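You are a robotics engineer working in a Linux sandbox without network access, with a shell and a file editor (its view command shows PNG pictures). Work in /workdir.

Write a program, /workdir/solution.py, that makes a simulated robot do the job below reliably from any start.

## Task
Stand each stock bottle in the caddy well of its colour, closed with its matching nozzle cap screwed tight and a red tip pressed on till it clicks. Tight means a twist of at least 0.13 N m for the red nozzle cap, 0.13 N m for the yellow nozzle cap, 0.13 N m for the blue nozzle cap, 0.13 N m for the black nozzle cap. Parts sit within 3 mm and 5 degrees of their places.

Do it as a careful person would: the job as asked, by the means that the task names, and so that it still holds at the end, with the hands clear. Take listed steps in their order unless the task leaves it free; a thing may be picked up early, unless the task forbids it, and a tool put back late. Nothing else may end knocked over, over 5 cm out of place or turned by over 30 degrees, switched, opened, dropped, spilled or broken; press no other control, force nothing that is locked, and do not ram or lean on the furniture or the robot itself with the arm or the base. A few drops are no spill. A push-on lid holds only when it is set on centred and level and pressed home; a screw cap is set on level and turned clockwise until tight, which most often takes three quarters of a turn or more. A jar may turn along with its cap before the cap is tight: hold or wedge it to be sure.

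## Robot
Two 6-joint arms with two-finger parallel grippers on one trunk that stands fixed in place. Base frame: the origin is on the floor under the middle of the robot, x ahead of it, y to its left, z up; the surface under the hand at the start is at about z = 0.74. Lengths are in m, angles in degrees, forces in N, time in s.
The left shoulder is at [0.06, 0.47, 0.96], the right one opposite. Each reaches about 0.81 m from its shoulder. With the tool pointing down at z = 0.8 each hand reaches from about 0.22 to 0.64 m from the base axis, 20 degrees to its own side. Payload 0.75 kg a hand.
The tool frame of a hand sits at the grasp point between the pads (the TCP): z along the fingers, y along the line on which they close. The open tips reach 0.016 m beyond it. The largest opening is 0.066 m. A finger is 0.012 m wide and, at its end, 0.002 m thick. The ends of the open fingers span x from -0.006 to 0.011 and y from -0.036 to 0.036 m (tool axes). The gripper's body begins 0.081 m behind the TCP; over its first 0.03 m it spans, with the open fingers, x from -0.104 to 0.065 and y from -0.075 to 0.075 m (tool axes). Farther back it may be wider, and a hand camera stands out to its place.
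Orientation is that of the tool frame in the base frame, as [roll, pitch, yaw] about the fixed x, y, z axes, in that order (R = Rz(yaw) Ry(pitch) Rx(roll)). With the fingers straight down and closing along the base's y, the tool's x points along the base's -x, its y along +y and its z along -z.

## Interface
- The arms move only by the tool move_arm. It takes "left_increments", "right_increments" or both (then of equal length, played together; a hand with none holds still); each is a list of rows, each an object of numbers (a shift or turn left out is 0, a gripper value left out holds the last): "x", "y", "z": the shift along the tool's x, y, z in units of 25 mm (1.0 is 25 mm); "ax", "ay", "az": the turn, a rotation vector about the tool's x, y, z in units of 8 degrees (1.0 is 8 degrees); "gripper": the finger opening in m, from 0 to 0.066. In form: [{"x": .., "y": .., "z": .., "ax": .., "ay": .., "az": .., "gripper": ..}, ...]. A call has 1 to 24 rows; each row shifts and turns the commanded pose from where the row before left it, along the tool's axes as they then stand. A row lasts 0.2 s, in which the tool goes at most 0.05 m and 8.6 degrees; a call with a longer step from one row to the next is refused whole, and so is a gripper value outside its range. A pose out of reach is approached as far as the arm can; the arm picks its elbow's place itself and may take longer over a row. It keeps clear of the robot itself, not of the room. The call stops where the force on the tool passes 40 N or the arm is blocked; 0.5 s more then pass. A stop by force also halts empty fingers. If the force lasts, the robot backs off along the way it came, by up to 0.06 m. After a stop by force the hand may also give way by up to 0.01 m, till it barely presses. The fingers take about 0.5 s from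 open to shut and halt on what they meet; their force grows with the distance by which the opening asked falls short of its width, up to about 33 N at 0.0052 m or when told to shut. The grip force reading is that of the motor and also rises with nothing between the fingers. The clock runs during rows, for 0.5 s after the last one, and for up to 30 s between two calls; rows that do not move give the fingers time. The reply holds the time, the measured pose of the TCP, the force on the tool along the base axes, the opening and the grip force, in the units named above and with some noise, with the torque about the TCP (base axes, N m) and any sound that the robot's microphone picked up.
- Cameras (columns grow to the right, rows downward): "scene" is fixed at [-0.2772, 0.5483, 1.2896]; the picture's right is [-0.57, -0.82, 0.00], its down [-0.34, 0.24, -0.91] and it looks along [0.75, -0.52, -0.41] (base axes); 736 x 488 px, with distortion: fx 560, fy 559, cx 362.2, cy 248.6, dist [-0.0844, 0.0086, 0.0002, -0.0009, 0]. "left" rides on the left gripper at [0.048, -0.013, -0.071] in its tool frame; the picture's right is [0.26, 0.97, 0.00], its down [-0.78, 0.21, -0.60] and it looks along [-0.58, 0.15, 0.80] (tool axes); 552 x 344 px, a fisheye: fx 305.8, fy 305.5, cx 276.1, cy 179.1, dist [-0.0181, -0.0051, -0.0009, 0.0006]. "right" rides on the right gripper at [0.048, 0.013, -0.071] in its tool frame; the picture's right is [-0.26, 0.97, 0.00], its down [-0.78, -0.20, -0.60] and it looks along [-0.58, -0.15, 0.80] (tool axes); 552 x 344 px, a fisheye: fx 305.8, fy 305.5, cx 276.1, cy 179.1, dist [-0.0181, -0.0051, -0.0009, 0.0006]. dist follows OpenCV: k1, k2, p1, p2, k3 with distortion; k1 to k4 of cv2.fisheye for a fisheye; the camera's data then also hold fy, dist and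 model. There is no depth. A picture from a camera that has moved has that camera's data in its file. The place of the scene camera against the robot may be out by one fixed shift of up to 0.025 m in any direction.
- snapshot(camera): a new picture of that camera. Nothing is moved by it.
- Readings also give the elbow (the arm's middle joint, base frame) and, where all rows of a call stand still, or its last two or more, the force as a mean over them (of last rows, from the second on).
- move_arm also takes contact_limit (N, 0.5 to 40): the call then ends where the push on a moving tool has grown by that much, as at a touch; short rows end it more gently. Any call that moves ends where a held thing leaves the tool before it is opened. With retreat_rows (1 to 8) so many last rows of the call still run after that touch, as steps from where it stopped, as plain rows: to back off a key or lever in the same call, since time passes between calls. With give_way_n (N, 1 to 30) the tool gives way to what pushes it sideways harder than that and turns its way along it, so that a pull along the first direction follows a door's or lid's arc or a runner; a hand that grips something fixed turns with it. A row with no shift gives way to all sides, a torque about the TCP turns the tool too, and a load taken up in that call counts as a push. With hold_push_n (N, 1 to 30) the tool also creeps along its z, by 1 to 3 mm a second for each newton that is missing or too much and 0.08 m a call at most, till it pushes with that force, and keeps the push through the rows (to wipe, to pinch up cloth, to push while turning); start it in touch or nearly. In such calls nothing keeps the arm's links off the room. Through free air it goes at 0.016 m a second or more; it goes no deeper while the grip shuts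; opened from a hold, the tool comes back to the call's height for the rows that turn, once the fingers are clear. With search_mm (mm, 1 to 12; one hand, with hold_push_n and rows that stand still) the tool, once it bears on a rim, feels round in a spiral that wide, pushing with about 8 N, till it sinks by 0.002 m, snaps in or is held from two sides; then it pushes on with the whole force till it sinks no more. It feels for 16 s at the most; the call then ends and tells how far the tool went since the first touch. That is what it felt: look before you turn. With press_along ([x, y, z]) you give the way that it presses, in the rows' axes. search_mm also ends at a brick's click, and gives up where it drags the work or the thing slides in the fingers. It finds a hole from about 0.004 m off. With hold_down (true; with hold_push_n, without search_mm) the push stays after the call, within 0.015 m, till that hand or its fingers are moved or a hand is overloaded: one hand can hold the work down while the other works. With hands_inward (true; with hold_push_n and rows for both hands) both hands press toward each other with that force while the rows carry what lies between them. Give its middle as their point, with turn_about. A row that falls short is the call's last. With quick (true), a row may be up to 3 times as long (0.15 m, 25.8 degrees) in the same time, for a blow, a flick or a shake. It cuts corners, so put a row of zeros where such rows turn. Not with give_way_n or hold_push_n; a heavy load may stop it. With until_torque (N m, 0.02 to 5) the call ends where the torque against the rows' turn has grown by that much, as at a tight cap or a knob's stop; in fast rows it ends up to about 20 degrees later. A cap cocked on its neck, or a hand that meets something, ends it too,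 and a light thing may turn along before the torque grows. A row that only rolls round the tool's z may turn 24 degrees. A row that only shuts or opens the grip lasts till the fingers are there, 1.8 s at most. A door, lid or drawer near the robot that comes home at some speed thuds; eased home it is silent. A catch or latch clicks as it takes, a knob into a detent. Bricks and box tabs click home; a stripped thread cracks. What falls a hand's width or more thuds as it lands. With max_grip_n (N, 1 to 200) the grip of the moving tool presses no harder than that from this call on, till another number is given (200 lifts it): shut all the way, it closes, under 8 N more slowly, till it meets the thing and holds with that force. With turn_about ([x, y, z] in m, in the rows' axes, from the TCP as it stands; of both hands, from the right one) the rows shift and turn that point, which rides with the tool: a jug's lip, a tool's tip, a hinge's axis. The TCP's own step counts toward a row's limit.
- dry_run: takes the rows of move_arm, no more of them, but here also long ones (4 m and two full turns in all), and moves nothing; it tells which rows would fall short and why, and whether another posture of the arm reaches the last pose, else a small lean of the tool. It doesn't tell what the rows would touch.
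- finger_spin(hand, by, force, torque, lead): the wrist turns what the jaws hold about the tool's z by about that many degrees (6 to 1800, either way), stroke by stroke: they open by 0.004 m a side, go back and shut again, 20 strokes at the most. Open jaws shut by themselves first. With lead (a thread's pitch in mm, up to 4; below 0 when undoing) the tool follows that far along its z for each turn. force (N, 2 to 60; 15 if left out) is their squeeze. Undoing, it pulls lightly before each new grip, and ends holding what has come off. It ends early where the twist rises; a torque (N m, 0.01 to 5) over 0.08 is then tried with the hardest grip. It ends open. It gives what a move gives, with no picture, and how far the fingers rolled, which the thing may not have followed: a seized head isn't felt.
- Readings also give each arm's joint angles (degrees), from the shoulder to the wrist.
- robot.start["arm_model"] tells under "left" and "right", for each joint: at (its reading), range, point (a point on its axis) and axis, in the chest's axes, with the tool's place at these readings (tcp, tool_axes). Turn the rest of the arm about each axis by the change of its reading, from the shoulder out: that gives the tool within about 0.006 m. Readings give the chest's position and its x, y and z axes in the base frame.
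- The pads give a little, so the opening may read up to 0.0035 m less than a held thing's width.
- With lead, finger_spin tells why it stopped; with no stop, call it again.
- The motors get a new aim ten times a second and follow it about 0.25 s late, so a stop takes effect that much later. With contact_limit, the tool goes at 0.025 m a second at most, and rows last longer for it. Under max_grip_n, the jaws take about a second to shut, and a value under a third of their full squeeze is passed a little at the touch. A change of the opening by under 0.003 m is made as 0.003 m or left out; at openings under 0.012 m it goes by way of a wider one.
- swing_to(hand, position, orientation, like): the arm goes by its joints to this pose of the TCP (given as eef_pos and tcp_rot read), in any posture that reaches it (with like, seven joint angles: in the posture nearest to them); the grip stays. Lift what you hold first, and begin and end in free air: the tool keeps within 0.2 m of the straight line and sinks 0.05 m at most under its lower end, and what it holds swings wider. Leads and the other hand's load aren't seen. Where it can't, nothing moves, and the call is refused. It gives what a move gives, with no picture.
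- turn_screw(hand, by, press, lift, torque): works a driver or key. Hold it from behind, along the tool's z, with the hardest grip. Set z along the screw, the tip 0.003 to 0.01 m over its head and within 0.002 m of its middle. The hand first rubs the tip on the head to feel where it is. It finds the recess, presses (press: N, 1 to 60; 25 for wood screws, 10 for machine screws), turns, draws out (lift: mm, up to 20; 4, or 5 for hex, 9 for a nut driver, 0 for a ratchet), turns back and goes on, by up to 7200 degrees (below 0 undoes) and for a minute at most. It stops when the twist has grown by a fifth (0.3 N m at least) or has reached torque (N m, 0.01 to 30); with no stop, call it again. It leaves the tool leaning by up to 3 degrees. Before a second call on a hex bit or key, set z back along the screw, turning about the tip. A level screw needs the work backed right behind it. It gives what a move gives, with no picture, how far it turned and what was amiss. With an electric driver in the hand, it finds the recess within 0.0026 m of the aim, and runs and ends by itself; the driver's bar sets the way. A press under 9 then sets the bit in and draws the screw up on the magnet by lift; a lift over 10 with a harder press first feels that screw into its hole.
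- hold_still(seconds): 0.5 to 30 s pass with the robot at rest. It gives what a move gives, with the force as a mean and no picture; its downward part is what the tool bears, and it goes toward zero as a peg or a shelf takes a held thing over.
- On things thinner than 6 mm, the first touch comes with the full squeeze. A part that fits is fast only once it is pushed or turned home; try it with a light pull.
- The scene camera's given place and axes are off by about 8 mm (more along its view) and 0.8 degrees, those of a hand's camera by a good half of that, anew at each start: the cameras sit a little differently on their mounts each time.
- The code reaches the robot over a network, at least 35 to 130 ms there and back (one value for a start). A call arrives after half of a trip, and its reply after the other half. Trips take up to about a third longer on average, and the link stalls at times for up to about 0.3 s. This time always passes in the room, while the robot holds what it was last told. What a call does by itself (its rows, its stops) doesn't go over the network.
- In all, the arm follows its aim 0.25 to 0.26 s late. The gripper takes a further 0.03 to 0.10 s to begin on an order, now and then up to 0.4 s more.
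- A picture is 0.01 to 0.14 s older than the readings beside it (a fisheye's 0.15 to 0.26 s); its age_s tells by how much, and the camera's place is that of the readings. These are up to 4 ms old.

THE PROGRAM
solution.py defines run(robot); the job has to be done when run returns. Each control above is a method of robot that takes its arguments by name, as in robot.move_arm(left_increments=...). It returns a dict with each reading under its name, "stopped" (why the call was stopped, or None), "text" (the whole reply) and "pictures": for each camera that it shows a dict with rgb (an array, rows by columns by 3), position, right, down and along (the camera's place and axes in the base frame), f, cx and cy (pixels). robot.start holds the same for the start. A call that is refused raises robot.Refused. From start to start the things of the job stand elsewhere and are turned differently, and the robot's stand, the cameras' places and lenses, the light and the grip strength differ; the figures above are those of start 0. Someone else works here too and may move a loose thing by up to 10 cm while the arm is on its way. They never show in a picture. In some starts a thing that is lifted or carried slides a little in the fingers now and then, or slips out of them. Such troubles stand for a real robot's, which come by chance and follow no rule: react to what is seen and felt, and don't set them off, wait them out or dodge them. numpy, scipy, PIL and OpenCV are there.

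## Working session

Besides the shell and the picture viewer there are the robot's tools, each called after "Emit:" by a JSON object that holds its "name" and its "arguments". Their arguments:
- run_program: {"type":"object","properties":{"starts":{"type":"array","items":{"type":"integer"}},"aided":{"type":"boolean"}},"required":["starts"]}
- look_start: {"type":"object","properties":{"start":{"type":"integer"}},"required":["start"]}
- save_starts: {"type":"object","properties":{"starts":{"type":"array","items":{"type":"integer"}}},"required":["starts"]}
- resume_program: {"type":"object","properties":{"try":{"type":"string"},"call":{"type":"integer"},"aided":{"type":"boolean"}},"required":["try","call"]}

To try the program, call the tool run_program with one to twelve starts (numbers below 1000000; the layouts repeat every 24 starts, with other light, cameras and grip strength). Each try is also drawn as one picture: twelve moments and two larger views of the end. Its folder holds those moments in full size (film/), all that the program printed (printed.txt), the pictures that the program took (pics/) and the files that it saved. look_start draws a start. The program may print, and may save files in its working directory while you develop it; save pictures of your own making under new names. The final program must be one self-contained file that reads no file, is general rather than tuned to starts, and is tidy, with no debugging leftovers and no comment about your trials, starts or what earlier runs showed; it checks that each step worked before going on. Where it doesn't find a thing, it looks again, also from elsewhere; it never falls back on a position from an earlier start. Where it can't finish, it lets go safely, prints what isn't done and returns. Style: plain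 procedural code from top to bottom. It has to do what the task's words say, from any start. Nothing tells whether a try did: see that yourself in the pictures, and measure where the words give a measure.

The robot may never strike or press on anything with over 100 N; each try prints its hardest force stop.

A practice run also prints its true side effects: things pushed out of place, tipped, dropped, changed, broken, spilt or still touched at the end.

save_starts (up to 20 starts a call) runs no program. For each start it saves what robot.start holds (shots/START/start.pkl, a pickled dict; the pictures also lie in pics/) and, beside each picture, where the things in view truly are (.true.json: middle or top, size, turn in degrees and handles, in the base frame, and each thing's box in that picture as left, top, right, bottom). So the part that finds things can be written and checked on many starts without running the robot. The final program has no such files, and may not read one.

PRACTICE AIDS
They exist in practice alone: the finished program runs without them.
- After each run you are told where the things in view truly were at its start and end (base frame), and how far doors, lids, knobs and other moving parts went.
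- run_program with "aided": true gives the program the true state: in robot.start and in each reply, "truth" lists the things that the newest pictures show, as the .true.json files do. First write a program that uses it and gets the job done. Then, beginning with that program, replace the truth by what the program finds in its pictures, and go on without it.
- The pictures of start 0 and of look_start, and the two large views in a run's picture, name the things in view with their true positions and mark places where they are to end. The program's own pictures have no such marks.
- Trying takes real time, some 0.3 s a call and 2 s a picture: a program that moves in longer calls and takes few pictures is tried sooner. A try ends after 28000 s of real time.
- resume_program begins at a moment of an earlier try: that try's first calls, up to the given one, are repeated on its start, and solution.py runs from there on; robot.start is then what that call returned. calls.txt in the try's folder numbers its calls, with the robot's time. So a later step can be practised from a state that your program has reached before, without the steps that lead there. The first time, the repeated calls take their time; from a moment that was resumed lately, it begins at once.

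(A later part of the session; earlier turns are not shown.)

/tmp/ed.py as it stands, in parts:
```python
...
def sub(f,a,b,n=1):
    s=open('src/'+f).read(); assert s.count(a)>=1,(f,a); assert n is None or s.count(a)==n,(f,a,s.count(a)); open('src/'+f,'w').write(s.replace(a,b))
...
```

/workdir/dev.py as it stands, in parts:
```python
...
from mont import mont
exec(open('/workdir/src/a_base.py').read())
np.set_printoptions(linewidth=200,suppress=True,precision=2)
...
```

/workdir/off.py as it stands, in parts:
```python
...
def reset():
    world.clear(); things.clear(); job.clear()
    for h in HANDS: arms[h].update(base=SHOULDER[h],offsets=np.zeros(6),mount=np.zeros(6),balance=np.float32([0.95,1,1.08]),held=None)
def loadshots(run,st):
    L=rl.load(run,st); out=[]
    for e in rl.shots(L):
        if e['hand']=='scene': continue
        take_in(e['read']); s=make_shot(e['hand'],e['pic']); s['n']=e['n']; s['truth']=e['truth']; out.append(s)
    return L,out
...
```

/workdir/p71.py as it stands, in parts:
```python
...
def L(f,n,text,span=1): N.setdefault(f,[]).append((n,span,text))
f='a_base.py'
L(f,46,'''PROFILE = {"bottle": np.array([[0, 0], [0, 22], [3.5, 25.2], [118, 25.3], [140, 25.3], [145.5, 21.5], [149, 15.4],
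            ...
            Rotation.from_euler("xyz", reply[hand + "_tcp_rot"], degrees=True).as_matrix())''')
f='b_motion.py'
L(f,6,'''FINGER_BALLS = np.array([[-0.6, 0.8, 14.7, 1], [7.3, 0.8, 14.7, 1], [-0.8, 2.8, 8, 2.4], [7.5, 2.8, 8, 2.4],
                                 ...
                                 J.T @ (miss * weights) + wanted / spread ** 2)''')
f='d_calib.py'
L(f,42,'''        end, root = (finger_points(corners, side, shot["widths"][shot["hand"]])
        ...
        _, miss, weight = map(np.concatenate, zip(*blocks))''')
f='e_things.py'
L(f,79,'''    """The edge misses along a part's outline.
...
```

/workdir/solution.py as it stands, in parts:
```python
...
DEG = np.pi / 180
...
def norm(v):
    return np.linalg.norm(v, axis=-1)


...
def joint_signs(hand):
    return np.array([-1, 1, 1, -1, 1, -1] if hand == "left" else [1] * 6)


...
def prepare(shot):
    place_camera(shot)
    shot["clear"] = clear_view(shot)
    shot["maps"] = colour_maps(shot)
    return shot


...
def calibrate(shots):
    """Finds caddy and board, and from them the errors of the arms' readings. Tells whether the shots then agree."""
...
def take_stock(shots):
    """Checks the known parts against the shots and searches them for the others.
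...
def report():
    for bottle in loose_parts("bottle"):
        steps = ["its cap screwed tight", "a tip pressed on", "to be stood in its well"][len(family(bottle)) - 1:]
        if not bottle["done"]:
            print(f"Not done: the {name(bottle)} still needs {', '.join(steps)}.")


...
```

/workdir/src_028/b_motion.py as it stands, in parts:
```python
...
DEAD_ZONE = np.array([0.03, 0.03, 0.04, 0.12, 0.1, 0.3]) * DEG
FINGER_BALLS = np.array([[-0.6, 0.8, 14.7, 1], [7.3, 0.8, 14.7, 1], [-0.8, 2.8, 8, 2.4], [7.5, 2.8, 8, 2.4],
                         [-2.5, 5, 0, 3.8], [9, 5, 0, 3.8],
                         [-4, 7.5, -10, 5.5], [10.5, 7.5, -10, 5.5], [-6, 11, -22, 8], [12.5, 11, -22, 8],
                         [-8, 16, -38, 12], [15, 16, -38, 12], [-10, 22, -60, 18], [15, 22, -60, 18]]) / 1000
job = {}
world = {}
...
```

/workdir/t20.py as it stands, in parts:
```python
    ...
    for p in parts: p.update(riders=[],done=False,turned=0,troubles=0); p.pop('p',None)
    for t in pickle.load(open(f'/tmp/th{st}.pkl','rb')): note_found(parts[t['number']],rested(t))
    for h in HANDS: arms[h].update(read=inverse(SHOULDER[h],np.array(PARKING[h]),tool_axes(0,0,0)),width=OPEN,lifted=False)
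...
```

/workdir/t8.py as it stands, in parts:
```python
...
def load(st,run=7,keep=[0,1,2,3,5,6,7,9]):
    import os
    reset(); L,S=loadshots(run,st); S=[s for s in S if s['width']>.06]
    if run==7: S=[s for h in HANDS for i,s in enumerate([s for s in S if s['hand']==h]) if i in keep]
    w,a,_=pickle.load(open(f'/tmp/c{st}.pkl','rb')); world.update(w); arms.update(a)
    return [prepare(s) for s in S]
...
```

```bash
cd /workdir && grep -n "ndimage" solution.py; cat > p73.py <<'EOF'
from ed import *
sub('b_motion.py','''                         [-2.5, 5, 0, 3.8], [9, 5, 0, 3.8],
                         [-4, 7.5, -10, 5.5], [10.5, 7.5, -10, 5.5], [-6, 11, -22, 8], [12.5, 11, -22, 8],
                         [-8, 16, -38, 12], [15, 16, -38, 12], [-10, 22, -60, 18], [15, 22, -60, 18]]) / 1000
''','''                         [-2.5, 5, 0, 3.8], [9, 5, 0, 3.8], [-4, 7.5, -10, 5.5], [10.5, 7.5, -10, 5.5],
                         [-6, 11, -22, 8], [12.5, 11, -22, 8], [-8, 16, -38, 12], [15, 16, -38, 12],
                         [-10, 22, -60, 18], [15, 22, -60, 18]]) / 1000

# What is known of the job's course, of caddy and board, of the parts whose places are known, and of each arm.
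''')
sub('b_motion.py','FINGER_BALLS = np.array','''# Balls that fill a finger: along the tool's x, outward from the gap, along the tool's z, and the radius.
FINGER_BALLS = np.array''')
EOF
./py p73.py
cat > unused.py <<'EOF'
import ast,re
s=open('solution.py').read(); t=ast.parse(s)
names=[n.name for n in t.body if isinstance(n,ast.FunctionDef)]
for n in t.body:
    if isinstance(n,ast.Assign): names+=[x.id for tt in n.targets for x in ast.walk(tt) if isinstance(x,ast.Name)]
    if isinstance(n,(ast.Import,ast.ImportFrom)): names+=[a.asname or a.name for a in n.names]
used=[x.id for x in ast.walk(t) if isinstance(x,ast.Name) and isinstance(x.ctx,ast.Load)]
print('unused',[n for n in names if n not in used]); print('dups',{n for n in names if names.count(n)>1})
import builtins,symtable
def walk(tb):
    for y in tb.get_symbols():
        if y.is_global() and y.is_referenced() and y.get_name() not in names and not hasattr(builtins,y.get_name()): print('undefined',tb.get_name(),y.get_name())
        if tb.get_type()=='function' and y.is_local() and y.get_name() in names: print('shadow',tb.get_name(),y.get_name())
        if tb.get_type()=='function' and y.is_local() and not y.is_referenced() and not y.get_name().startswith(('_','.')) and not any(y.get_name() in [z.get_name() for z in c.get_symbols()] for c in tb.get_children()): print('idle',tb.get_name(),y.get_name())
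    for c in tb.get_children(): walk(c)
walk(symtable.symtable(s,'s','exec'))
EOF
cat src/[a-i]_*.py > solution.py; python3 unused.py
cat > t71.py <<'EOF'
from t8 import *
for st in (73,90):
    reset(); L,S=loadshots(15,st); print(calibrate(S)); w,a,_=pickle.load(open(f'/tmp/c{st}.pkl','rb'))
    print((world['caddy'][0]-w['caddy'][0])*1000,(world['board'][0]-w['board'][0])*1000)
    for p in parts: p.update(riders=[]); p.pop('p',None)
    take_stock([prepare(s) for s in S]); old={t['number']:t for t in pickle.load(open(f'/tmp/th{st}.pkl','rb'))}
    print([round(float(norm(t['p']-old[t['number']]['p'])*1000),1) for t in things]); report()
EOF
./py t71.py
```

```text
13:from scipy import ndimage
unused ['run', 'ndimage']
dups set()
undefined top k
undefined top hand
undefined top z
undefined top i
undefined top kind
undefined top colour
undefined top height
undefined top angle
shadow inverse length
idle sag masses
idle other_things left_out
shadow swing aim
idle paced marks
idle arm_balls elbow
idle arm_balls wrist
idle finger_pieces width
idle finger_pieces slices
idle clear_view facing
idle rectangle_outline half
shadow finger_misses parts
shadow sight_caddy gaps
shadow shown name
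shadow find_board votes
idle lambda origin
idle lambda origin
idle hull_points count
shadow outline parts
idle fit slack
idle fit share
idle likely_poses ring
idle likely_poses top
idle perches below
idle perches height
idle search extent
idle part_gap off
idle gaps radii
idle keeps_clear way
idle find_way start
idle find_way goal
idle rate_grips p
idle rate_grips axis
idle rate_grips count
idle rolling_aside thing
idle plan_grasp body
idle plan_grasp p
idle plan_grasp axis
idle plan_view grip
idle plan_view distance
idle loose_parts kinds
idle loose_parts riding
idle line_up ray
idle side_shots slant
idle bear_down R
idle plan_pinch way
idle spin_cap force
idle choose_tip goal
idle near_well floor
True
[ 0. -0. -0.] [-0. -0.  0.]
[0.0, 0.0, 0.0, 0.0, 0.0, 0.0, 0.0, 0.0, 0.0, 0.0, 0.0, 0.1]
Not done: the red bottle still needs its cap screwed tight, a tip pressed on, to be stood in its well.
Not done: the yellow bottle still needs its cap screwed tight, a tip pressed on, to be stood in its well.
Not done: the blue bottle still needs its cap screwed tight, a tip pressed on, to be stood in its well.
Not done: the black bottle still needs its cap screwed tight, a tip pressed on, to be stood in its well.
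True
[ 0. -0.  0.] [ 0.  0. -0.]
[0.0, 0.0, 0.0, 0.0, 0.0, 0.0, 0.0, 0.1, 0.0, 0.0, 0.0, 0.0]
Not done: the red bottle still needs its cap screwed tight, a tip pressed on, to be stood in its well.
Not done: the yellow bottle still needs its cap screwed tight, a tip pressed on, to be stood in its well.
Not done: the blue bottle still needs its cap screwed tight, a tip pressed on, to be stood in its well.
Not done: the black bottle still needs its cap screwed tight, a tip pressed on, to be stood in its well.
```

```bash
cd /workdir && cat > p74.py <<'EOF'
import re,ast
def ren(f,fn,a,b):
    s=open('src/'+f).read(); t=ast.parse(s); L=s.split('\n')
    n=[x for x in t.body if isinstance(x,ast.FunctionDef) and x.name==fn][0]
    assert not any(isinstance(x,ast.Name) and x.id==b for x in ast.walk(n)),(fn,b)
    spots=[(x.lineno,x.col_offset) for x in ast.walk(n) if (isinstance(x,ast.Name) and x.id==a) or (isinstance(x,ast.arg) and x.arg==a)]
    for l,c in sorted(spots,reverse=True):
        assert L[l-1][c:c+len(a)]==a; L[l-1]=L[l-1][:c]+b+L[l-1][c+len(a):]
    open('src/'+f,'w').write('\n'.join(L))
ren('a_base.py','inverse','length','upper')
ren('b_motion.py','swing','aim','target')
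ren('d_calib.py','finger_misses','parts','pieces')
ren('d_calib.py','sight_caddy','gaps','apart')
ren('d_calib.py','sight_caddy','name','colour')
ren('d_calib.py','find_board','votes','tally')
ren('e_things.py','outline','parts','pieces')
s=open('src/a_base.py').read().replace('from scipy import ndimage\n',''); open('src/a_base.py','w').write(s)
EOF
python3 p74.py; cat src/[a-i]_*.py > solution.py; python3 -m py_compile solution.py; python3 unused.py | grep -v "^idle\|undefined top"; awk 'length>120' solution.py; python3 cmpast.py src_028 src | cut -c1-170; ./py t71.py | grep -v "Not done"; cp solution.py final_028.py; rm -rf src_028; cp -r src src_028
```

```text
unused ['run']
dups set()
    angles, like = Rotation.from_matrix(R).as_euler("xyz", degrees=True), np.insert(target * joint_signs(hand) / DEG, 2, 0)
--- 
+++ 
-from scipy import ndimage
-    length, offset = (norm(UPPER_ARM), np.arctan2(UPPER_ARM[0], UPPER_ARM[2]))
-    c = (norm(w) ** 2 - length ** 2 - FOREARM ** 2) / (2 * length * FOREARM)
+    upper, offset = (norm(UPPER_ARM), np.arctan2(UPPER_ARM[0], UPPER_ARM[2]))
+    c = (norm(w) ** 2 - upper ** 2 - FOREARM ** 2) / (2 * upper * FOREARM)
-    rise = np.arctan2(norm(w[..., :2]), w[..., 2]) - np.arctan2(FOREARM * np.sin(bend), length + FOREARM * np.cos(bend))
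+    rise = np.arctan2(norm(w[..., :2]), w[..., 2]) - np.arctan2(FOREARM * np.sin(bend), upper + FOREARM * np.cos(bend))
-    aim = q - arms[hand]['offsets'] - sag(q)
-    p, R = forward(SHOULDER[hand], aim)
-    angles, like = (Rotation.from_matrix(R).as_euler('xyz', degrees=True), np.insert(aim * joint_signs(hand) / DEG, 2, 0))
+    target = q - arms[hand]['offsets'] - sag(q)
+    p, R = forward(SHOULDER[hand], target)
+    angles, like = (Rotation.from_matrix(R).as_euler('xyz', degrees=True), np.insert(target * joint_signs(hand) / DEG, 2, 0))
-    local, parts = (mount(shot), [])
+    local, pieces = (mount(shot), [])
-            parts.append((points, along, np.tile(out, (len(points), 1))))
+            pieces.append((points, along, np.tile(out, (len(points), 1))))
-    J, miss, weight = edge_misses(local, *map(np.vstack, zip(*parts)), reach, local['at'], -shot['image'].max(2) / 255, clear)
+    J, miss, weight = edge_misses(local, *map(np.vstack, zip(*pieces)), reach, local['at'], -shot['image'].max(2) / 255, clear)
-    def shown(name, places):
+    def shown(colour, places):
-        return (2 * sample(shot['maps'][name], pixels) - 1) * sample(shot['clear'], pixels)
+        return (2 * sample(shot['maps'][colour], pixels) - 1) * sample(shot['clear'], pixels)
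-    gaps = norm(wells[..., None, :] - holes)
-    merit = ramp(gaps.min(-1), 0.016, 0.004).sum(-1) + 0.3 * shown('wood', WELLS).sum(-1)
+    apart = norm(wells[..., None, :] - holes)
+    merit = ramp(apart.min(-1), 0.016, 0.004).sum(-1) + 0.3 * shown('wood', WELLS).sum(-1)
-    seen = [(k, project(shot, holes[gap.argmin()])) for k, gap in enumerate(gaps[best]) if gap.min() < 0.014]
+    seen = [(k, project(shot, holes[gap.argmin()])) for k, gap in enumerate(apart[best]) if gap.min() < 0.014]
-    grid, votes, counts = (table_grid(step, BOARD_Z - 0.001), 0, 0.5)
+    grid, tally, counts = (table_grid(step, BOARD_Z - 0.001), 0, 0.5)
-        votes = votes + sample((2 * shot['maps']['wood'] - 1) * clear, pixels)
+        tally = tally + sample((2 * shot['maps']['wood'] - 1) * clear, pixels)
-        score = cv2.filter2D(np.float32(votes / counts), -1, pattern, borderType=cv2.BORDER_CONSTANT)
+        score = cv2.filter2D(np.float32(tally / counts), -1, pattern, borderType=cv2.BORDER_CONSTANT)
-    parts = []
+    pieces = []
-                parts.append((points, tangents, 0 * points + sideways * out + upward * EZ))
+                pieces.append((points, tangents, 0 * points + sideways * out + upward * EZ))
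-            parts.append((height * EZ + radius * out, np.cross(EZ, out), mean[0] * out + mean[1] * EZ))
-    points, tangents, outward = map(np.vstack, zip(*parts))
+            pieces.append((height * EZ + radius * out, np.cross(EZ, out), mean[0] * out + mean[1] * EZ))
+    points, tangents, outward = map(np.vstack, zip(*pieces))
True
[ 0. -0. -0.] [-0. -0.  0.]
[0.0, 0.0, 0.0, 0.0, 0.0, 0.0, 0.0, 0.0, 0.0, 0.0, 0.0, 0.1]
True
[ 0. -0.  0.] [ 0.  0. -0.]
[0.0, 0.0, 0.0, 0.0, 0.0, 0.0, 0.0, 0.1, 0.0, 0.0, 0.0, 0.0]
```

```bash
cd /workdir && cat > p75.py <<'EOF'
from ed import *
sub('b_motion.py','''    angles, like = Rotation.from_matrix(R).as_euler("xyz", degrees=True), np.insert(target * joint_signs(hand) / DEG, 2, 0)
''','''    angles = Rotation.from_matrix(R).as_euler("xyz", degrees=True)
    like = np.insert(target * joint_signs(hand) / DEG, 2, 0)
''')
EOF
./py p75.py; cat src/[a-i]_*.py > solution.py; python3 -m py_compile solution.py; awk 'length>120' solution.py; cp solution.py final_028.py; rm -rf src_028; cp -r src src_028; md5sum solution.py; grep -n "_say\|_Log\|truth" solution.py
```

```text
365160151d8625e6102b7824fcbdb6d1  solution.py
```

Emit:
{"name": "run_program", "arguments": {"starts": [250,228,229,230,231,232,233,234,235,236,237,238], "aided": false}}

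```text
start 250: the program ran to its end; ended at 1883 s after 979 calls; force stops 0; side effects: none; picture: runs/028_start250/film.png
truly, at the start (base frame, m): bottle caddy middle [0.543, -0.015, 0.773], turned -90.0 degrees; red stock bottle middle [0.58, 0.302, 0.83], turned 13.0 degrees; yellow stock bottle middle [0.412, 0.293, 0.83], turned -131.0 degrees; blue stock bottle middle [0.555, 0.189, 0.83], turned -86.0 degrees; black stock bottle middle [0.423, 0.169, 0.83], turned -131.0 degrees; red nozzle cap middle [0.368, -0.306, 0.757], turned 133.0 degrees; red nozzle tip middle [0.384, -0.024, 0.746], turned 134.0 degrees; yellow nozzle cap middle [0.353, -0.219, 0.757], turned -30.0 degrees; red nozzle tip middle [0.468, 0.003, 0.755], turned -70.0 degrees; blue nozzle cap middle [0.455, -0.289, 0.766], turned -102.0 degrees; red nozzle tip middle [0.415, 0.006, 0.755], turned 43.0 degrees; black nozzle cap middle [0.579, -0.249, 0.766], turned -49.0 degrees; red nozzle tip middle [0.622, 0.115, 0.746], turned 30.0 degrees; grey work board middle [0.505, -0.015, 0.744], turned -90.0 degrees
truly, at the end (base frame, m): bottle caddy middle [0.526, -0.012, 0.773], turned -84.0 degrees; red stock bottle middle [0.524, 0.1, 0.838], turned -29.0 degrees; yellow stock bottle middle [0.531, 0.026, 0.838], turned -44.0 degrees; blue stock bottle middle [0.54, -0.048, 0.838], turned -144.0 degrees; black stock bottle middle [0.547, -0.124, 0.838], turned 111.0 degrees; red nozzle cap middle [0.524, 0.1, 0.925], turned 69.0 degrees; red nozzle tip middle [0.531, 0.026, 0.938], turned -67.0 degrees; yellow nozzle cap middle [0.531, 0.026, 0.925], turned -83.0 degrees; red nozzle tip middle [0.547, -0.124, 0.938], turned -162.0 degrees; blue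 nozzle cap middle [0.54, -0.048, 0.925], turned -144.0 degrees; red nozzle tip middle [0.54, -0.048, 0.938], turned 161.0 degrees; black nozzle cap middle [0.547, -0.124, 0.925], turned 124.0 degrees; red nozzle tip middle [0.524, 0.1, 0.938], turned -150.0 degrees
Trouble: the red bottle has slipped out of the fingers.

start 228: the program ran to its end; ended at 1631 s after 827 calls; force stops 0; side effects: none; picture: runs/028_start228/film.png
truly, at the start (base frame, m): bottle caddy middle [0.543, -0.115, 0.773], turned -90.0 degrees; red stock bottle middle [0.595, 0.309, 0.765], turned 0.0 degrees; yellow stock bottle middle [0.472, 0.193, 0.83], turned 51.0 degrees; blue stock bottle middle [0.662, 0.079, 0.808], turned 76.0 degrees; black stock bottle middle [0.449, 0.107, 0.83], turned 135.0 degrees; red nozzle cap middle [0.531, -0.333, 0.766], turned 87.0 degrees; red nozzle tip middle [0.448, -0.132, 0.755], turned 10.0 degrees; yellow nozzle cap middle [0.392, -0.367, 0.762], turned -41.0 degrees; red nozzle tip middle [0.379, -0.148, 0.746], turned 138.0 degrees; blue nozzle cap middle [0.46, -0.32, 0.766], turned 90.0 degrees; red nozzle tip middle [0.415, -0.09, 0.755], turned 98.0 degrees; black nozzle cap middle [0.529, -0.389, 0.766], turned -79.0 degrees; red nozzle tip middle [0.441, -0.264, 0.755], turned 29.0 degrees; grey work board middle [0.505, -0.115, 0.744], turned -90.0 degrees
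truly, at the end (base frame, m): bottle caddy middle [0.543, -0.115, 0.773], turned -90.0 degrees; red stock bottle middle [0.552, -0.001, 0.838], turned -37.0 degrees; yellow stock bottle middle [0.55, -0.079, 0.838], turned 4.0 degrees; blue stock bottle middle [0.552, -0.154, 0.838], turned 145.0 degrees; black stock bottle middle [0.549, -0.228, 0.838], turned 81.0 degrees; red nozzle cap middle [0.552, -0.001, 0.925], turned 163.0 degrees; red nozzle tip middle [0.55, -0.079, 0.938], turned -118.0 degrees; yellow nozzle cap middle [0.55, -0.079, 0.925], turned -93.0 degrees; red nozzle tip middle [0.552, -0.154, 0.938], turned -22.0 degrees; blue nozzle cap middle [0.552, -0.154, 0.925], turned 157.0 degrees; red nozzle tip middle [0.552, -0.001, 0.938], turned -40.0 degrees; black nozzle cap middle [0.549, -0.228, 0.925], turned 145.0 degrees; red nozzle tip middle [0.549, -0.228, 0.938], turned -92.0 degrees

start 229: the program ran to its end; ended at 1596 s after 855 calls; force stops 0; side effects: none; picture: runs/028_start229/film.png
truly, at the start (base frame, m): bottle caddy middle [0.493, -0.115, 0.773], turned -90.0 degrees; red stock bottle middle [0.505, 0.172, 0.83], turned -98.0 degrees; yellow stock bottle middle [0.371, 0.313, 0.765], turned 0.0 degrees; blue stock bottle middle [0.532, 0.098, 0.83], turned -86.0 degrees; black stock bottle middle [0.445, 0.092, 0.83], turned -75.0 degrees; red nozzle cap middle [0.542, -0.322, 0.766], turned -175.0 degrees; red nozzle tip middle [0.332, -0.002, 0.746], turned 164.0 degrees; yellow nozzle cap middle [0.47, -0.411, 0.766], turned 48.0 degrees; red nozzle tip middle [0.343, -0.151, 0.746], turned -112.0 degrees; blue nozzle cap middle [0.301, -0.35, 0.757], turned -113.0 degrees; red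 nozzle tip middle [0.393, -0.131, 0.755], turned -43.0 degrees; black nozzle cap middle [0.385, -0.342, 0.766], turned -94.0 degrees; red nozzle tip middle [0.361, -0.266, 0.755], turned 20.0 degrees; grey work board middle [0.455, -0.115, 0.744], turned -90.0 degrees; stock leaflet middle [0.711, -0.135, 0.873], turned -89.0 degrees
truly, at the end (base frame, m): bottle caddy middle [0.493, -0.115, 0.773], turned -90.0 degrees; red stock bottle middle [0.502, -0.002, 0.838], turned 133.0 degrees; yellow stock bottle middle [0.502, -0.078, 0.838], turned -1.0 degrees; blue stock bottle middle [0.502, -0.151, 0.838], turned 154.0 degrees; black stock bottle middle [0.501, -0.228, 0.838], turned -118.0 degrees; red nozzle cap middle [0.502, -0.002, 0.925], turned -84.0 degrees; red nozzle tip middle [0.502, -0.078, 0.938], turned -169.0 degrees; yellow nozzle cap middle [0.502, -0.078, 0.925], turned -173.0 degrees; red nozzle tip middle [0.502, -0.151, 0.938], turned 64.0 degrees; blue nozzle cap middle [0.502, -0.151, 0.925], turned 87.0 degrees; red nozzle tip middle [0.502, -0.002, 0.938], turned 117.0 degrees; black nozzle cap middle [0.501, -0.228, 0.925], turned -178.0 degrees; red nozzle tip middle [0.501, -0.228, 0.938], turned -122.0 degrees

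start 230: the program ran to its end; ended at 1630 s after 815 calls; force stops 0; side effects: none; picture: runs/028_start230/film.png
truly, at the start (base frame, m): bottle caddy middle [0.493, -0.015, 0.773], turned -90.0 degrees; red stock bottle middle [0.469, 0.273, 0.83], turned -115.0 degrees; yellow stock bottle middle [0.334, 0.419, 0.766], turned 3.0 degrees; blue stock bottle middle [0.505, 0.189, 0.83], turned -86.0 degrees; black stock bottle middle [0.365, 0.2, 0.83], turned -25.0 degrees; red nozzle cap middle [0.394, -0.237, 0.766], turned 134.0 degrees; red nozzle tip middle [0.408, 0.115, 0.755], turned 66.0 degrees; yellow nozzle cap middle [0.47, -0.299, 0.766], turned 16.0 degrees; red nozzle tip middle [0.392, -0.05, 0.755], turned 30.0 degrees; blue nozzle cap middle [0.314, -0.234, 0.757], turned -43.0 degrees; red nozzle tip middle [0.367, 0.015, 0.755], turned 33.0 degrees; black nozzle cap middle [0.571, -0.244, 0.762], turned 163.0 degrees; red nozzle tip middle [0.528, -0.186, 0.755], turned 110.0 degrees; grey work board middle [0.455, -0.015, 0.744], turned -90.0 degrees
truly, at the end (base frame, m): bottle caddy middle [0.493, -0.015, 0.773], turned -90.0 degrees; red stock bottle middle [0.501, 0.099, 0.838], turned -141.0 degrees; yellow stock bottle middle [0.5, 0.023, 0.838], turned 165.0 degrees; blue stock bottle middle [0.501, -0.051, 0.838], turned -130.0 degrees; black stock bottle middle [0.5, -0.127, 0.838], turned -58.0 degrees; red nozzle cap middle [0.501, 0.099, 0.925], turned 71.0 degrees; red nozzle tip middle [0.501, 0.099, 0.938], turned 159.0 degrees; yellow nozzle cap middle [0.5, 0.023, 0.925], turned -20.0 degrees; red nozzle tip middle [0.501, -0.051, 0.938], turned -153.0 degrees; blue nozzle cap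 middle [0.501, -0.051, 0.925], turned -108.0 degrees; red nozzle tip middle [0.5, -0.127, 0.938], turned -79.0 degrees; black nozzle cap middle [0.5, -0.127, 0.925], turned -161.0 degrees; red nozzle tip middle [0.5, 0.023, 0.938], turned -116.0 degrees

start 231: the program ran to its end; ended at 1708 s after 856 calls; force stops 0; side effects: none; picture: runs/028_start231/film.png
truly, at the start (base frame, m): bottle caddy middle [0.493, -0.07, 0.773], turned -90.0 degrees; red stock bottle middle [0.507, 0.217, 0.83], turned -98.0 degrees; yellow stock bottle middle [0.423, 0.23, 0.83], turned -91.0 degrees; blue stock bottle middle [0.506, 0.134, 0.83], turned -86.0 degrees; black stock bottle middle [0.406, 0.135, 0.83], turned -80.0 degrees; red nozzle cap middle [0.339, -0.361, 0.762], turned -59.0 degrees; red nozzle tip middle [0.367, -0.084, 0.755], turned 30.0 degrees; yellow nozzle cap middle [0.501, -0.363, 0.766], turned 152.0 degrees; red nozzle tip middle [0.416, -0.06, 0.755], turned 75.0 degrees; blue nozzle cap middle [0.43, -0.323, 0.766], turned 90.0 degrees; red nozzle tip middle [0.309, -0.047, 0.746], turned 124.0 degrees; black nozzle cap middle [0.551, -0.274, 0.766], turned 126.0 degrees; red nozzle tip middle [0.42, -0.204, 0.755], turned 52.0 degrees; grey work board middle [0.455, -0.07, 0.744], turned -90.0 degrees; blue tie-dyed t-shirt middle [0.672, -0.554, 0.772], its own corners (two of the hem, then the upper outer ends) [[0.751, -0.549, 0.741], [0.679, -0.559, 0.741], [0.622, -0.456, 0.741], [0.727, -0.631, 0.741]], the middle of its top edge [0.588, -0.532, 0.745], 20% lying open
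truly, at the end (base frame, m): bottle caddy middle [0.494, -0.07, 0.773], turned -90.0 degrees; red stock bottle middle [0.502, 0.043, 0.838], turned -116.0 degrees; yellow stock bottle middle [0.504, -0.033, 0.838], turned 172.0 degrees; blue stock bottle middle [0.501, -0.107, 0.838], turned -156.0 degrees; black stock bottle middle [0.503, -0.182, 0.838], turned 148.0 degrees; red nozzle cap middle [0.502, 0.043, 0.925], turned -165.0 degrees; red nozzle tip middle [0.504, -0.033, 0.938], turned -46.0 degrees; yellow nozzle cap middle [0.504, -0.033, 0.925], turned 92.0 degrees; red nozzle tip middle [0.501, -0.107, 0.938], turned -75.0 degrees; blue nozzle cap middle [0.501, -0.107, 0.925], turned 59.0 degrees; red nozzle tip middle [0.502, 0.043, 0.938], turned 90.0 degrees; black nozzle cap middle [0.503, -0.182, 0.925], turned -76.0 degrees; red nozzle tip middle [0.503, -0.182, 0.938], turned -146.0 degrees
Trouble: the yellow cap is not where it was.

start 232: the program ran to its end; ended at 1586 s after 792 calls; force stops 0; side effects: none; picture: runs/028_start232/film.png
truly, at the start (base frame, m): bottle caddy middle [0.493, -0.015, 0.773], turned -90.0 degrees; red stock bottle middle [0.505, 0.272, 0.83], turned -98.0 degrees; yellow stock bottle middle [0.394, 0.288, 0.83], turned 163.0 degrees; blue stock bottle middle [0.505, 0.189, 0.83], turned -86.0 degrees; black stock bottle middle [0.405, 0.189, 0.83], turned -80.0 degrees; red nozzle cap middle [0.312, -0.313, 0.757], turned -136.0 degrees; red nozzle tip middle [0.344, 0.07, 0.746], turned 174.0 degrees; yellow nozzle cap middle [0.55, -0.294, 0.766], turned 125.0 degrees; red nozzle tip middle [0.387, 0.085, 0.755], turned -147.0 degrees; blue nozzle cap middle [0.416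, -0.272, 0.766], turned -174.0 degrees; red nozzle tip middle [0.387, 0.116, 0.755], turned -57.0 degrees; black nozzle cap middle [0.484, -0.222, 0.766], turned -171.0 degrees; red nozzle tip middle [0.345, 0.169, 0.746], turned -178.0 degrees; grey work board middle [0.455, -0.015, 0.744], turned -90.0 degrees
truly, at the end (base frame, m): bottle caddy middle [0.493, -0.015, 0.773], turned -90.0 degrees; red stock bottle middle [0.502, 0.097, 0.838], turned -128.0 degrees; yellow stock bottle middle [0.501, 0.024, 0.838], turned 147.0 degrees; blue stock bottle middle [0.501, -0.051, 0.838], turned 39.0 degrees; black stock bottle middle [0.503, -0.128, 0.838], turned -125.0 degrees; red nozzle cap middle [0.502, 0.097, 0.925], turned 174.0 degrees; red nozzle tip middle [0.502, 0.097, 0.938], turned -63.0 degrees; yellow nozzle cap middle [0.501, 0.024, 0.925], turned -145.0 degrees; red nozzle tip middle [0.501, 0.024, 0.938], turned 158.0 degrees; blue nozzle cap middle [0.501, -0.051, 0.925], turned -88.0 degrees; red nozzle tip middle [0.503, -0.128, 0.938], turned 74.0 degrees; black nozzle cap middle [0.503, -0.128, 0.925], turned 52.0 degrees; red nozzle tip middle [0.501, -0.051, 0.938], turned -93.0 degrees

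start 233: the program ran to its end; ended at 1789 s after 908 calls; force stops 0; side effects: none; picture: runs/028_start233/film.png
truly, at the start (base frame, m): bottle caddy middle [0.493, -0.065, 0.773], turned -90.0 degrees; red stock bottle middle [0.511, 0.364, 0.765], turned -179.0 degrees; yellow stock bottle middle [0.37, 0.228, 0.83], turned -82.0 degrees; blue stock bottle middle [0.672, 0.135, 0.765], turned 89.0 degrees; black stock bottle middle [0.405, 0.139, 0.83], turned -80.0 degrees; red nozzle cap middle [0.544, -0.345, 0.766], turned 138.0 degrees; red nozzle tip middle [0.343, -0.025, 0.746], turned -140.0 degrees; yellow nozzle cap middle [0.454, -0.284, 0.766], turned -87.0 degrees; red nozzle tip middle [0.343, 0.089, 0.746], turned 156.0 degrees; blue nozzle cap middle [0.514, -0.285, 0.766], turned 0.0 degrees; red nozzle tip middle [0.34, -0.086, 0.746], turned -155.0 degrees; black nozzle cap middle [0.3, -0.289, 0.757], turned 82.0 degrees; red nozzle tip middle [0.377, -0.125, 0.755], turned 27.0 degrees; grey work board middle [0.455, -0.065, 0.744], turned -90.0 degrees
truly, at the end (base frame, m): bottle caddy middle [0.493, -0.066, 0.773], turned -90.0 degrees; red stock bottle middle [0.502, 0.048, 0.838], turned 121.0 degrees; yellow stock bottle middle [0.501, -0.029, 0.838], turned -112.0 degrees; blue stock bottle middle [0.5, -0.103, 0.838], turned 59.0 degrees; black stock bottle middle [0.502, -0.178, 0.838], turned -112.0 degrees; red nozzle cap middle [0.502, 0.048, 0.925], turned 140.0 degrees; red nozzle tip middle [0.502, 0.048, 0.938], turned 129.0 degrees; yellow nozzle cap middle [0.501, -0.029, 0.925], turned -178.0 degrees; red nozzle tip middle [0.502, -0.178, 0.938], turned -85.0 degrees; blue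 nozzle cap middle [0.5, -0.103, 0.925], turned 133.0 degrees; red nozzle tip middle [0.5, -0.103, 0.938], turned -27.0 degrees; black nozzle cap middle [0.502, -0.178, 0.925], turned -24.0 degrees; red nozzle tip middle [0.501, -0.029, 0.938], turned -162.0 degrees

start 234: the program ran to its end; ended at 2036 s after 1041 calls; force stops 0; side effects: none; picture: runs/028_start234/film.png
truly, at the start (base frame, m): bottle caddy middle [0.496, -0.014, 0.773], turned -92.0 degrees; red stock bottle middle [0.518, 0.273, 0.83], turned -100.0 degrees; yellow stock bottle middle [0.395, 0.292, 0.83], turned -71.0 degrees; blue stock bottle middle [0.515, 0.19, 0.83], turned -88.0 degrees; black stock bottle middle [0.415, 0.194, 0.83], turned -82.0 degrees; red nozzle cap middle [0.382, -0.304, 0.766], turned -105.0 degrees; red nozzle tip middle [0.376, -0.031, 0.755], turned -52.0 degrees; yellow nozzle cap middle [0.516, -0.287, 0.766], turned 103.0 degrees; red nozzle tip middle [0.371, 0.137, 0.755], turned -149.0 degrees; blue nozzle cap middle [0.455, -0.254, 0.766], turned -105.0 degrees; red nozzle tip middle [0.406, -0.026, 0.755], turned 119.0 degrees; black nozzle cap middle [0.533, -0.218, 0.766], turned 107.0 degrees; red nozzle tip middle [0.359, -0.144, 0.755], turned -114.0 degrees; grey work board middle [0.458, -0.012, 0.744], turned -92.0 degrees
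truly, at the end (base frame, m): bottle caddy middle [0.496, -0.014, 0.773], turned -92.0 degrees; red stock bottle middle [0.508, 0.099, 0.838], turned -132.0 degrees; yellow stock bottle middle [0.505, 0.024, 0.838], turned -85.0 degrees; blue stock bottle middle [0.503, -0.051, 0.838], turned 76.0 degrees; black stock bottle middle [0.499, -0.126, 0.838], turned -131.0 degrees; red nozzle cap middle [0.508, 0.099, 0.925], turned -151.0 degrees; red nozzle tip middle [0.503, -0.051, 0.938], turned 122.0 degrees; yellow nozzle cap middle [0.505, 0.024, 0.925], turned 40.0 degrees; red nozzle tip middle [0.499, -0.126, 0.938], turned 86.0 degrees; blue nozzle cap middle [0.503, -0.051, 0.925], turned 43.0 degrees; red nozzle tip middle [0.505, 0.024, 0.938], turned 152.0 degrees; black nozzle cap middle [0.499, -0.126, 0.925], turned -74.0 degrees; red nozzle tip middle [0.508, 0.099, 0.938], turned -141.0 degrees
Trouble: the red cap is not where it was.
Trouble: the blue bottle has slipped out of the fingers.

start 235: the program ran to its end; ended at 1674 s after 898 calls; force stops 0; side effects: none; picture: runs/028_start235/film.png
truly, at the start (base frame, m): bottle caddy middle [0.543, -0.115, 0.773], turned -90.0 degrees; red stock bottle middle [0.712, 0.236, 0.766], turned -89.0 degrees; yellow stock bottle middle [0.437, 0.186, 0.83], turned -85.0 degrees; blue stock bottle middle [0.492, 0.095, 0.83], turned 71.0 degrees; black stock bottle middle [0.525, 0.318, 0.765], turned 0.0 degrees; red nozzle cap middle [0.476, -0.411, 0.766], turned -80.0 degrees; red nozzle tip middle [0.393, -0.148, 0.746], turned 160.0 degrees; yellow nozzle cap middle [0.358, -0.375, 0.757], turned -37.0 degrees; red nozzle tip middle [0.427, -0.146, 0.755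], turned 9.0 degrees; blue nozzle cap middle [0.539, -0.405, 0.766], turned -50.0 degrees; red nozzle tip middle [0.432, -0.028, 0.755], turned -20.0 degrees; black nozzle cap middle [0.623, -0.355, 0.762], turned -131.0 degrees; red nozzle tip middle [0.428, 0.049, 0.755], turned 124.0 degrees; grey work board middle [0.505, -0.115, 0.744], turned -90.0 degrees
truly, at the end (base frame, m): bottle caddy middle [0.543, -0.115, 0.773], turned -90.0 degrees; red stock bottle middle [0.551, -0.001, 0.838], turned -84.0 degrees; yellow stock bottle middle [0.552, -0.078, 0.838], turned -112.0 degrees; blue stock bottle middle [0.551, -0.151, 0.838], turned 58.0 degrees; black stock bottle middle [0.55, -0.227, 0.838], turned -63.0 degrees; red nozzle cap middle [0.551, -0.001, 0.925], turned -136.0 degrees; red nozzle tip middle [0.55, -0.227, 0.938], turned -95.0 degrees; yellow nozzle cap middle [0.552, -0.078, 0.925], turned -120.0 degrees; red nozzle tip middle [0.552, -0.078, 0.938], turned -112.0 degrees; blue nozzle cap middle [0.551, -0.151, 0.925], turned -108.0 degrees; red nozzle tip middle [0.551, -0.001, 0.938], turned -72.0 degrees; black nozzle cap middle [0.55, -0.227, 0.925], turned -97.0 degrees; red nozzle tip middle [0.551, -0.151, 0.938], turned 151.0 degrees

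start 236: the program ran to its end; ended at 1627 s after 820 calls; force stops 0; side effects: none; picture: runs/028_start236/film.png
truly, at the start (base frame, m): bottle caddy middle [0.443, -0.065, 0.773], turned -90.0 degrees; red stock bottle middle [0.455, 0.36, 0.766], turned 0.0 degrees; yellow stock bottle middle [0.402, 0.361, 0.766], turned 179.0 degrees; blue stock bottle middle [0.45, 0.178, 0.83], turned -101.0 degrees; black stock bottle middle [0.308, 0.167, 0.83], turned 44.0 degrees; red nozzle cap middle [0.289, -0.293, 0.762], turned -71.0 degrees; red nozzle tip middle [0.344, 0.086, 0.755], turned 82.0 degrees; yellow nozzle cap middle [0.442, -0.304, 0.766], turned 103.0 degrees; red nozzle tip middle [0.372, -0.018, 0.755], turned 64.0 degrees; blue nozzle cap middle [0.376, -0.36, 0.766], turned -172.0 degrees; red nozzle tip middle [0.298, -0.018, 0.751], turned 147.0 degrees; black nozzle cap middle [0.521, -0.353, 0.762], turned -142.0 degrees; red nozzle tip middle [0.311, -0.236, 0.755], turned -2.0 degrees; grey work board middle [0.405, -0.065, 0.744], turned -90.0 degrees; stock leaflet middle [0.694, -0.05, 0.873], turned -71.0 degrees
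truly, at the end (base frame, m): bottle caddy middle [0.443, -0.066, 0.773], turned -90.0 degrees; red stock bottle middle [0.451, 0.047, 0.838], turned -128.0 degrees; yellow stock bottle middle [0.451, -0.029, 0.838], turned -120.0 degrees; blue stock bottle middle [0.452, -0.104, 0.838], turned -123.0 degrees; black stock bottle middle [0.452, -0.179, 0.838], turned 13.0 degrees; red nozzle cap middle [0.451, 0.047, 0.925], turned -91.0 degrees; red nozzle tip middle [0.452, -0.104, 0.938], turned 142.0 degrees; yellow nozzle cap middle [0.451, -0.029, 0.925], turned 161.0 degrees; red nozzle tip middle [0.452, -0.179, 0.938], turned -52.0 degrees; blue nozzle cap middle [0.452, -0.104, 0.925], turned 127.0 degrees; red nozzle tip middle [0.451, 0.047, 0.938], turned -130.0 degrees; black nozzle cap middle [0.452, -0.179, 0.925], turned 146.0 degrees; red nozzle tip middle [0.451, -0.029, 0.938], turned 52.0 degrees

start 237: the program ran to its end; ended at 1790 s after 914 calls; force stops 0; side effects: none; picture: runs/028_start237/film.png
truly, at the start (base frame, m): bottle caddy middle [0.445, -0.066, 0.773], turned -93.0 degrees; red stock bottle middle [0.444, 0.254, 0.83], turned 72.0 degrees; yellow stock bottle middle [0.372, 0.225, 0.83], turned -95.0 degrees; blue stock bottle middle [0.506, 0.13, 0.83], turned 78.0 degrees; black stock bottle middle [0.339, 0.144, 0.83], turned 65.0 degrees; red nozzle cap middle [0.321, -0.333, 0.766], turned 130.0 degrees; red nozzle tip middle [0.382, 0.032, 0.755], turned -113.0 degrees; yellow nozzle cap middle [0.421, -0.364, 0.766], turned -117.0 degrees; red nozzle tip middle [0.324, -0.054, 0.755], turned 57.0 degrees; blue nozzle cap middle [0.37, -0.267, 0.766], turned -24.0 degrees; red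 nozzle tip middle [0.341, 0.032, 0.755], turned -174.0 degrees; black nozzle cap middle [0.473, -0.275, 0.766], turned 87.0 degrees; red nozzle tip middle [0.265, -0.125, 0.746], turned -69.0 degrees; grey work board middle [0.408, -0.064, 0.744], turned -93.0 degrees; stock leaflet middle [0.695, -0.052, 0.873], turned -89.0 degrees
truly, at the end (base frame, m): bottle caddy middle [0.446, -0.067, 0.773], turned -93.0 degrees; red stock bottle middle [0.459, 0.047, 0.838], turned 52.0 degrees; yellow stock bottle middle [0.456, -0.029, 0.838], turned -123.0 degrees; blue stock bottle middle [0.451, -0.105, 0.838], turned -1.0 degrees; black stock bottle middle [0.45, -0.18, 0.838], turned 118.0 degrees; red nozzle cap middle [0.459, 0.047, 0.925], turned 54.0 degrees; red nozzle tip middle [0.45, -0.18, 0.938], turned -90.0 degrees; yellow nozzle cap middle [0.456, -0.029, 0.925], turned -172.0 degrees; red nozzle tip middle [0.451, -0.105, 0.938], turned -160.0 degrees; blue nozzle cap middle [0.451, -0.105, 0.925], turned 30.0 degrees; red nozzle tip middle [0.459, 0.047, 0.938], turned 152.0 degrees; black nozzle cap middle [0.45, -0.18, 0.925], turned -55.0 degrees; red nozzle tip middle [0.456, -0.029, 0.938], turned -28.0 degrees
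Trouble: the blue bottle has slipped out of the fingers.
Trouble: the red tip is not where it was.

start 238: the program ran to its end; ended at 1663 s after 853 calls; force stops 0; side effects: none; picture: runs/028_start238/film.png
truly, at the start (base frame, m): bottle caddy middle [0.564, -0.117, 0.773], turned 81.0 degrees; red stock bottle middle [0.53, 0.165, 0.83], turned -7.0 degrees; yellow stock bottle middle [0.391, 0.323, 0.765], turned 1.0 degrees; blue stock bottle middle [0.508, 0.094, 0.83], turned -85.0 degrees; black stock bottle middle [0.415, 0.125, 0.83], turned -125.0 degrees; red nozzle cap middle [0.434, -0.378, 0.766], turned -44.0 degrees; red nozzle tip middle [0.435, -0.132, 0.755], turned -39.0 degrees; yellow nozzle cap middle [0.304, -0.404, 0.757], turned 136.0 degrees; red nozzle tip middle [0.44, 0.014, 0.755], turned -36.0 degrees; blue nozzle cap middle [0.554, -0.402, 0.766], turned 136.0 degrees; red nozzle tip middle [0.414, -0.024, 0.755], turned 72.0 degrees; black nozzle cap middle [0.555, -0.332, 0.766], turned -80.0 degrees; red nozzle tip middle [0.395, -0.249, 0.755], turned 50.0 degrees; grey work board middle [0.461, -0.11, 0.744], turned -89.0 degrees; blue tie-dyed t-shirt middle [0.672, -0.604, 0.772], its own corners (two of the hem, then the upper outer ends) [[0.751, -0.599, 0.741], [0.679, -0.609, 0.741], [0.622, -0.506, 0.741], [0.727, -0.681, 0.741]], the middle of its top edge [0.588, -0.582, 0.745], 20% lying open; stock leaflet middle [0.745, -0.115, 0.873], turned -90.0 degrees
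truly, at the end (base frame, m): bottle caddy middle [0.565, -0.118, 0.773], turned 81.0 degrees; red stock bottle middle [0.547, -0.228, 0.84], turned -134.0 degrees; yellow stock bottle middle [0.558, -0.153, 0.839], turned 35.0 degrees; blue stock bottle middle [0.571, -0.078, 0.837], turned 148.0 degrees; black stock bottle middle [0.583, -0.006, 0.835], turned 106.0 degrees; red nozzle cap middle [0.558, -0.228, 0.927], turned 123.0 degrees; red nozzle tip middle [0.596, -0.006, 0.935], turned 155.0 degrees; yellow nozzle cap middle [0.569, -0.153, 0.926], turned -10.0 degrees; red nozzle tip middle [0.584, -0.078, 0.937], turned 37.0 degrees; blue nozzle cap middle [0.582, -0.078, 0.924], turned 108.0 degrees; red nozzle tip middle [0.559, -0.228, 0.94], turned 76.0 degrees; black nozzle cap middle [0.594, -0.006, 0.922], turned 76.0 degrees; red nozzle tip middle [0.571, -0.153, 0.939], turned 98.0 degrees
Trouble: the red tip is not where it was.
```

View /workdir/runs/028_start250/film.png

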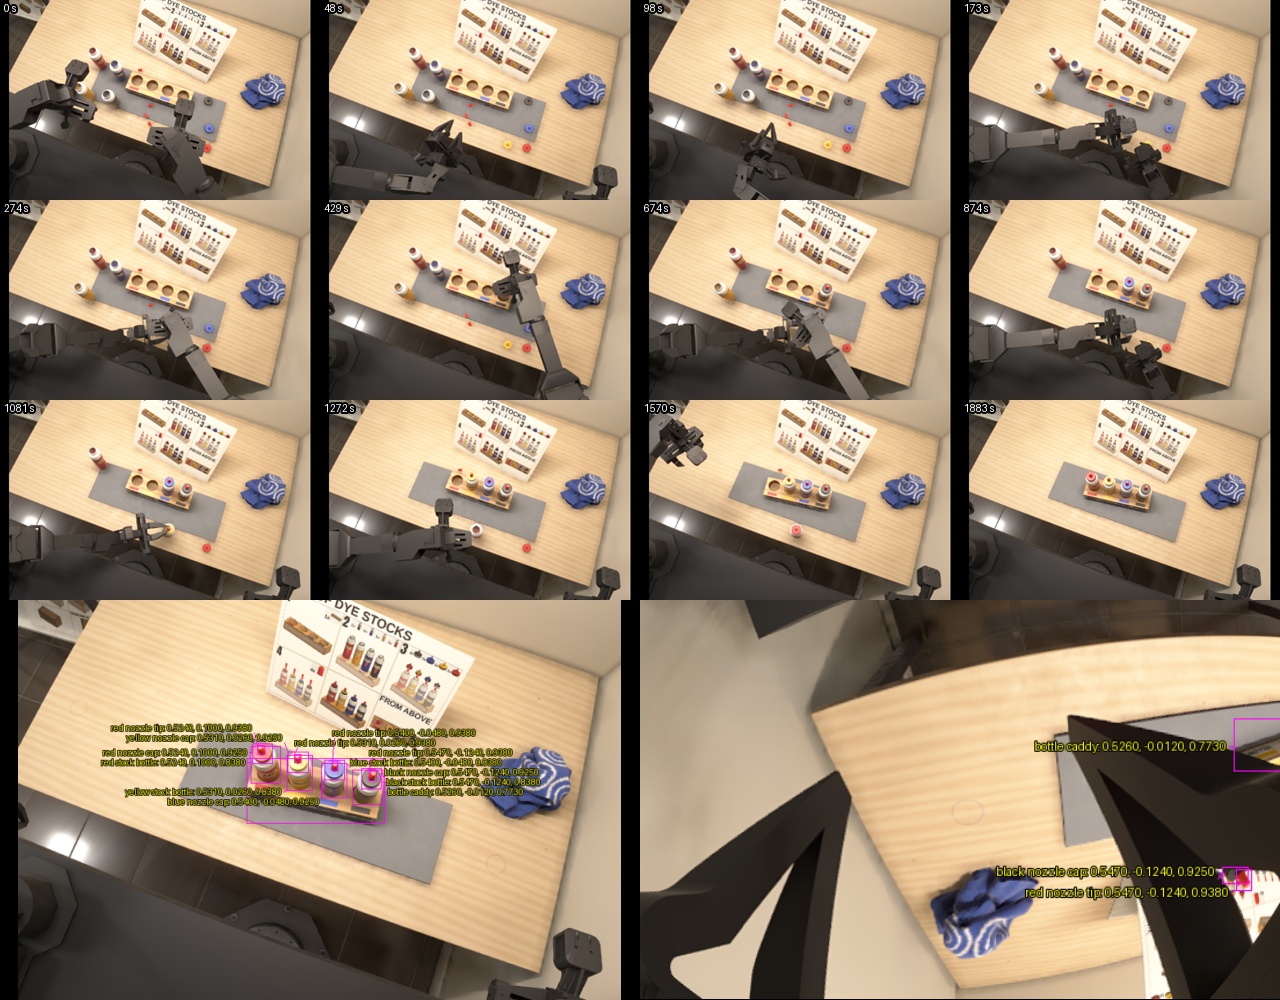

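```bash
cd /workdir; ls runs/028_start250 runs/028_start250/film | head -40; wc runs/028_start250/calls.txt; grep -n "hold_still" runs/028_start250/calls.txt | sed -n 30,36p | cut -c1-300; grep -c -i "snap\b" runs/028_start250/calls.txt; sed -n 150,175p runs/028_start250/calls.txt | cut -c1-260; md5sum solution.py
```

```text
runs/028_start250:
calls.txt
film
film.png
pics
printed.txt
solution.py

runs/028_start250/film:
00_0s.png
01_48s.png
02_98s.png
03_173s.png
04_274s.png
05_429s.png
06_674s.png
07_874s.png
08_1081s.png
09_1272s.png
10_1570s.png
11_1883s.png
  979  3916 21109 runs/028_start250/calls.txt
203:203 404.1 s hold_still
212:212 417.0 s hold_still
216:216 424.1 s hold_still
233:233 459.2 s hold_still
240:240 474.1 s hold_still
246:246 492.3 s hold_still
259:259 511.5 s hold_still
0
150 309.6 s move_arm
151 311.2 s move_arm
152 312.0 s move_arm
153 313.1 s hold_still
154 314.1 s hold_still
155 315.2 s hold_still
156 316.2 s move_arm
157 317.2 s move_arm
158 319.4 s move_arm
159 320.4 s move_arm
160 322.5 s move_arm
161 332.1 s move_arm
162 334.5 s move_arm
163 335.5 s move_arm
164 340.9 s move_arm
165 341.9 s move_arm
166 342.9 s hold_still
167 343.0 s snapshot
168 345.0 s move_arm
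169 346.0 s move_arm
170 347.0 s move_arm
171 347.9 s move_arm
172 348.9 s move_arm
173 349.9 s move_arm
174 350.9 s move_arm
175 351.9 s move_arm
365160151d8625e6102b7824fcbdb6d1  solution.py
```

```bash
cd /workdir && cat > t72.py <<'E'
import glob,cv2,numpy as np
ims=[]
for st in [250]+list(range(228,239)):
    f=sorted(glob.glob(f'runs/028_start{st}/film/11_*'))[0]; im=cv2.imread(f); h,w=im.shape[:2]
    im=im[int(.15*h):int(.75*h),int(.2*w):int(.8*w)]; im=cv2.resize(im,(440,292),interpolation=cv2.INTER_CUBIC)
    cv2.putText(im,str(st),(5,22),0,.7,(0,255,0),2); ims.append(im)
cv2.imwrite('v/end028.png',np.vstack([np.hstack(ims[k:k+3]) for k in range(0,12,3)]))
E
python3 t72.py; for s in 250 228 229 230 231 232 233 234 235 236 237 238; do cmp -s solution.py runs/028_start$s/solution.py && echo -n "$s same: "; tr '\n' ' ' < runs/028_start$s/printed.txt; echo; done
```

```text
250 same: Trouble: the red bottle has slipped out of the fingers. 
228 same: 
229 same: 
230 same: 
231 same: Trouble: the yellow cap is not where it was. 
232 same: 
233 same: 
234 same: Trouble: the red cap is not where it was. Trouble: the blue bottle has slipped out of the fingers. 
235 same: 
236 same: 
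237 same: Trouble: the blue bottle has slipped out of the fingers. Trouble: the red tip is not where it was. 
238 same: Trouble: the red tip is not where it was. 
```

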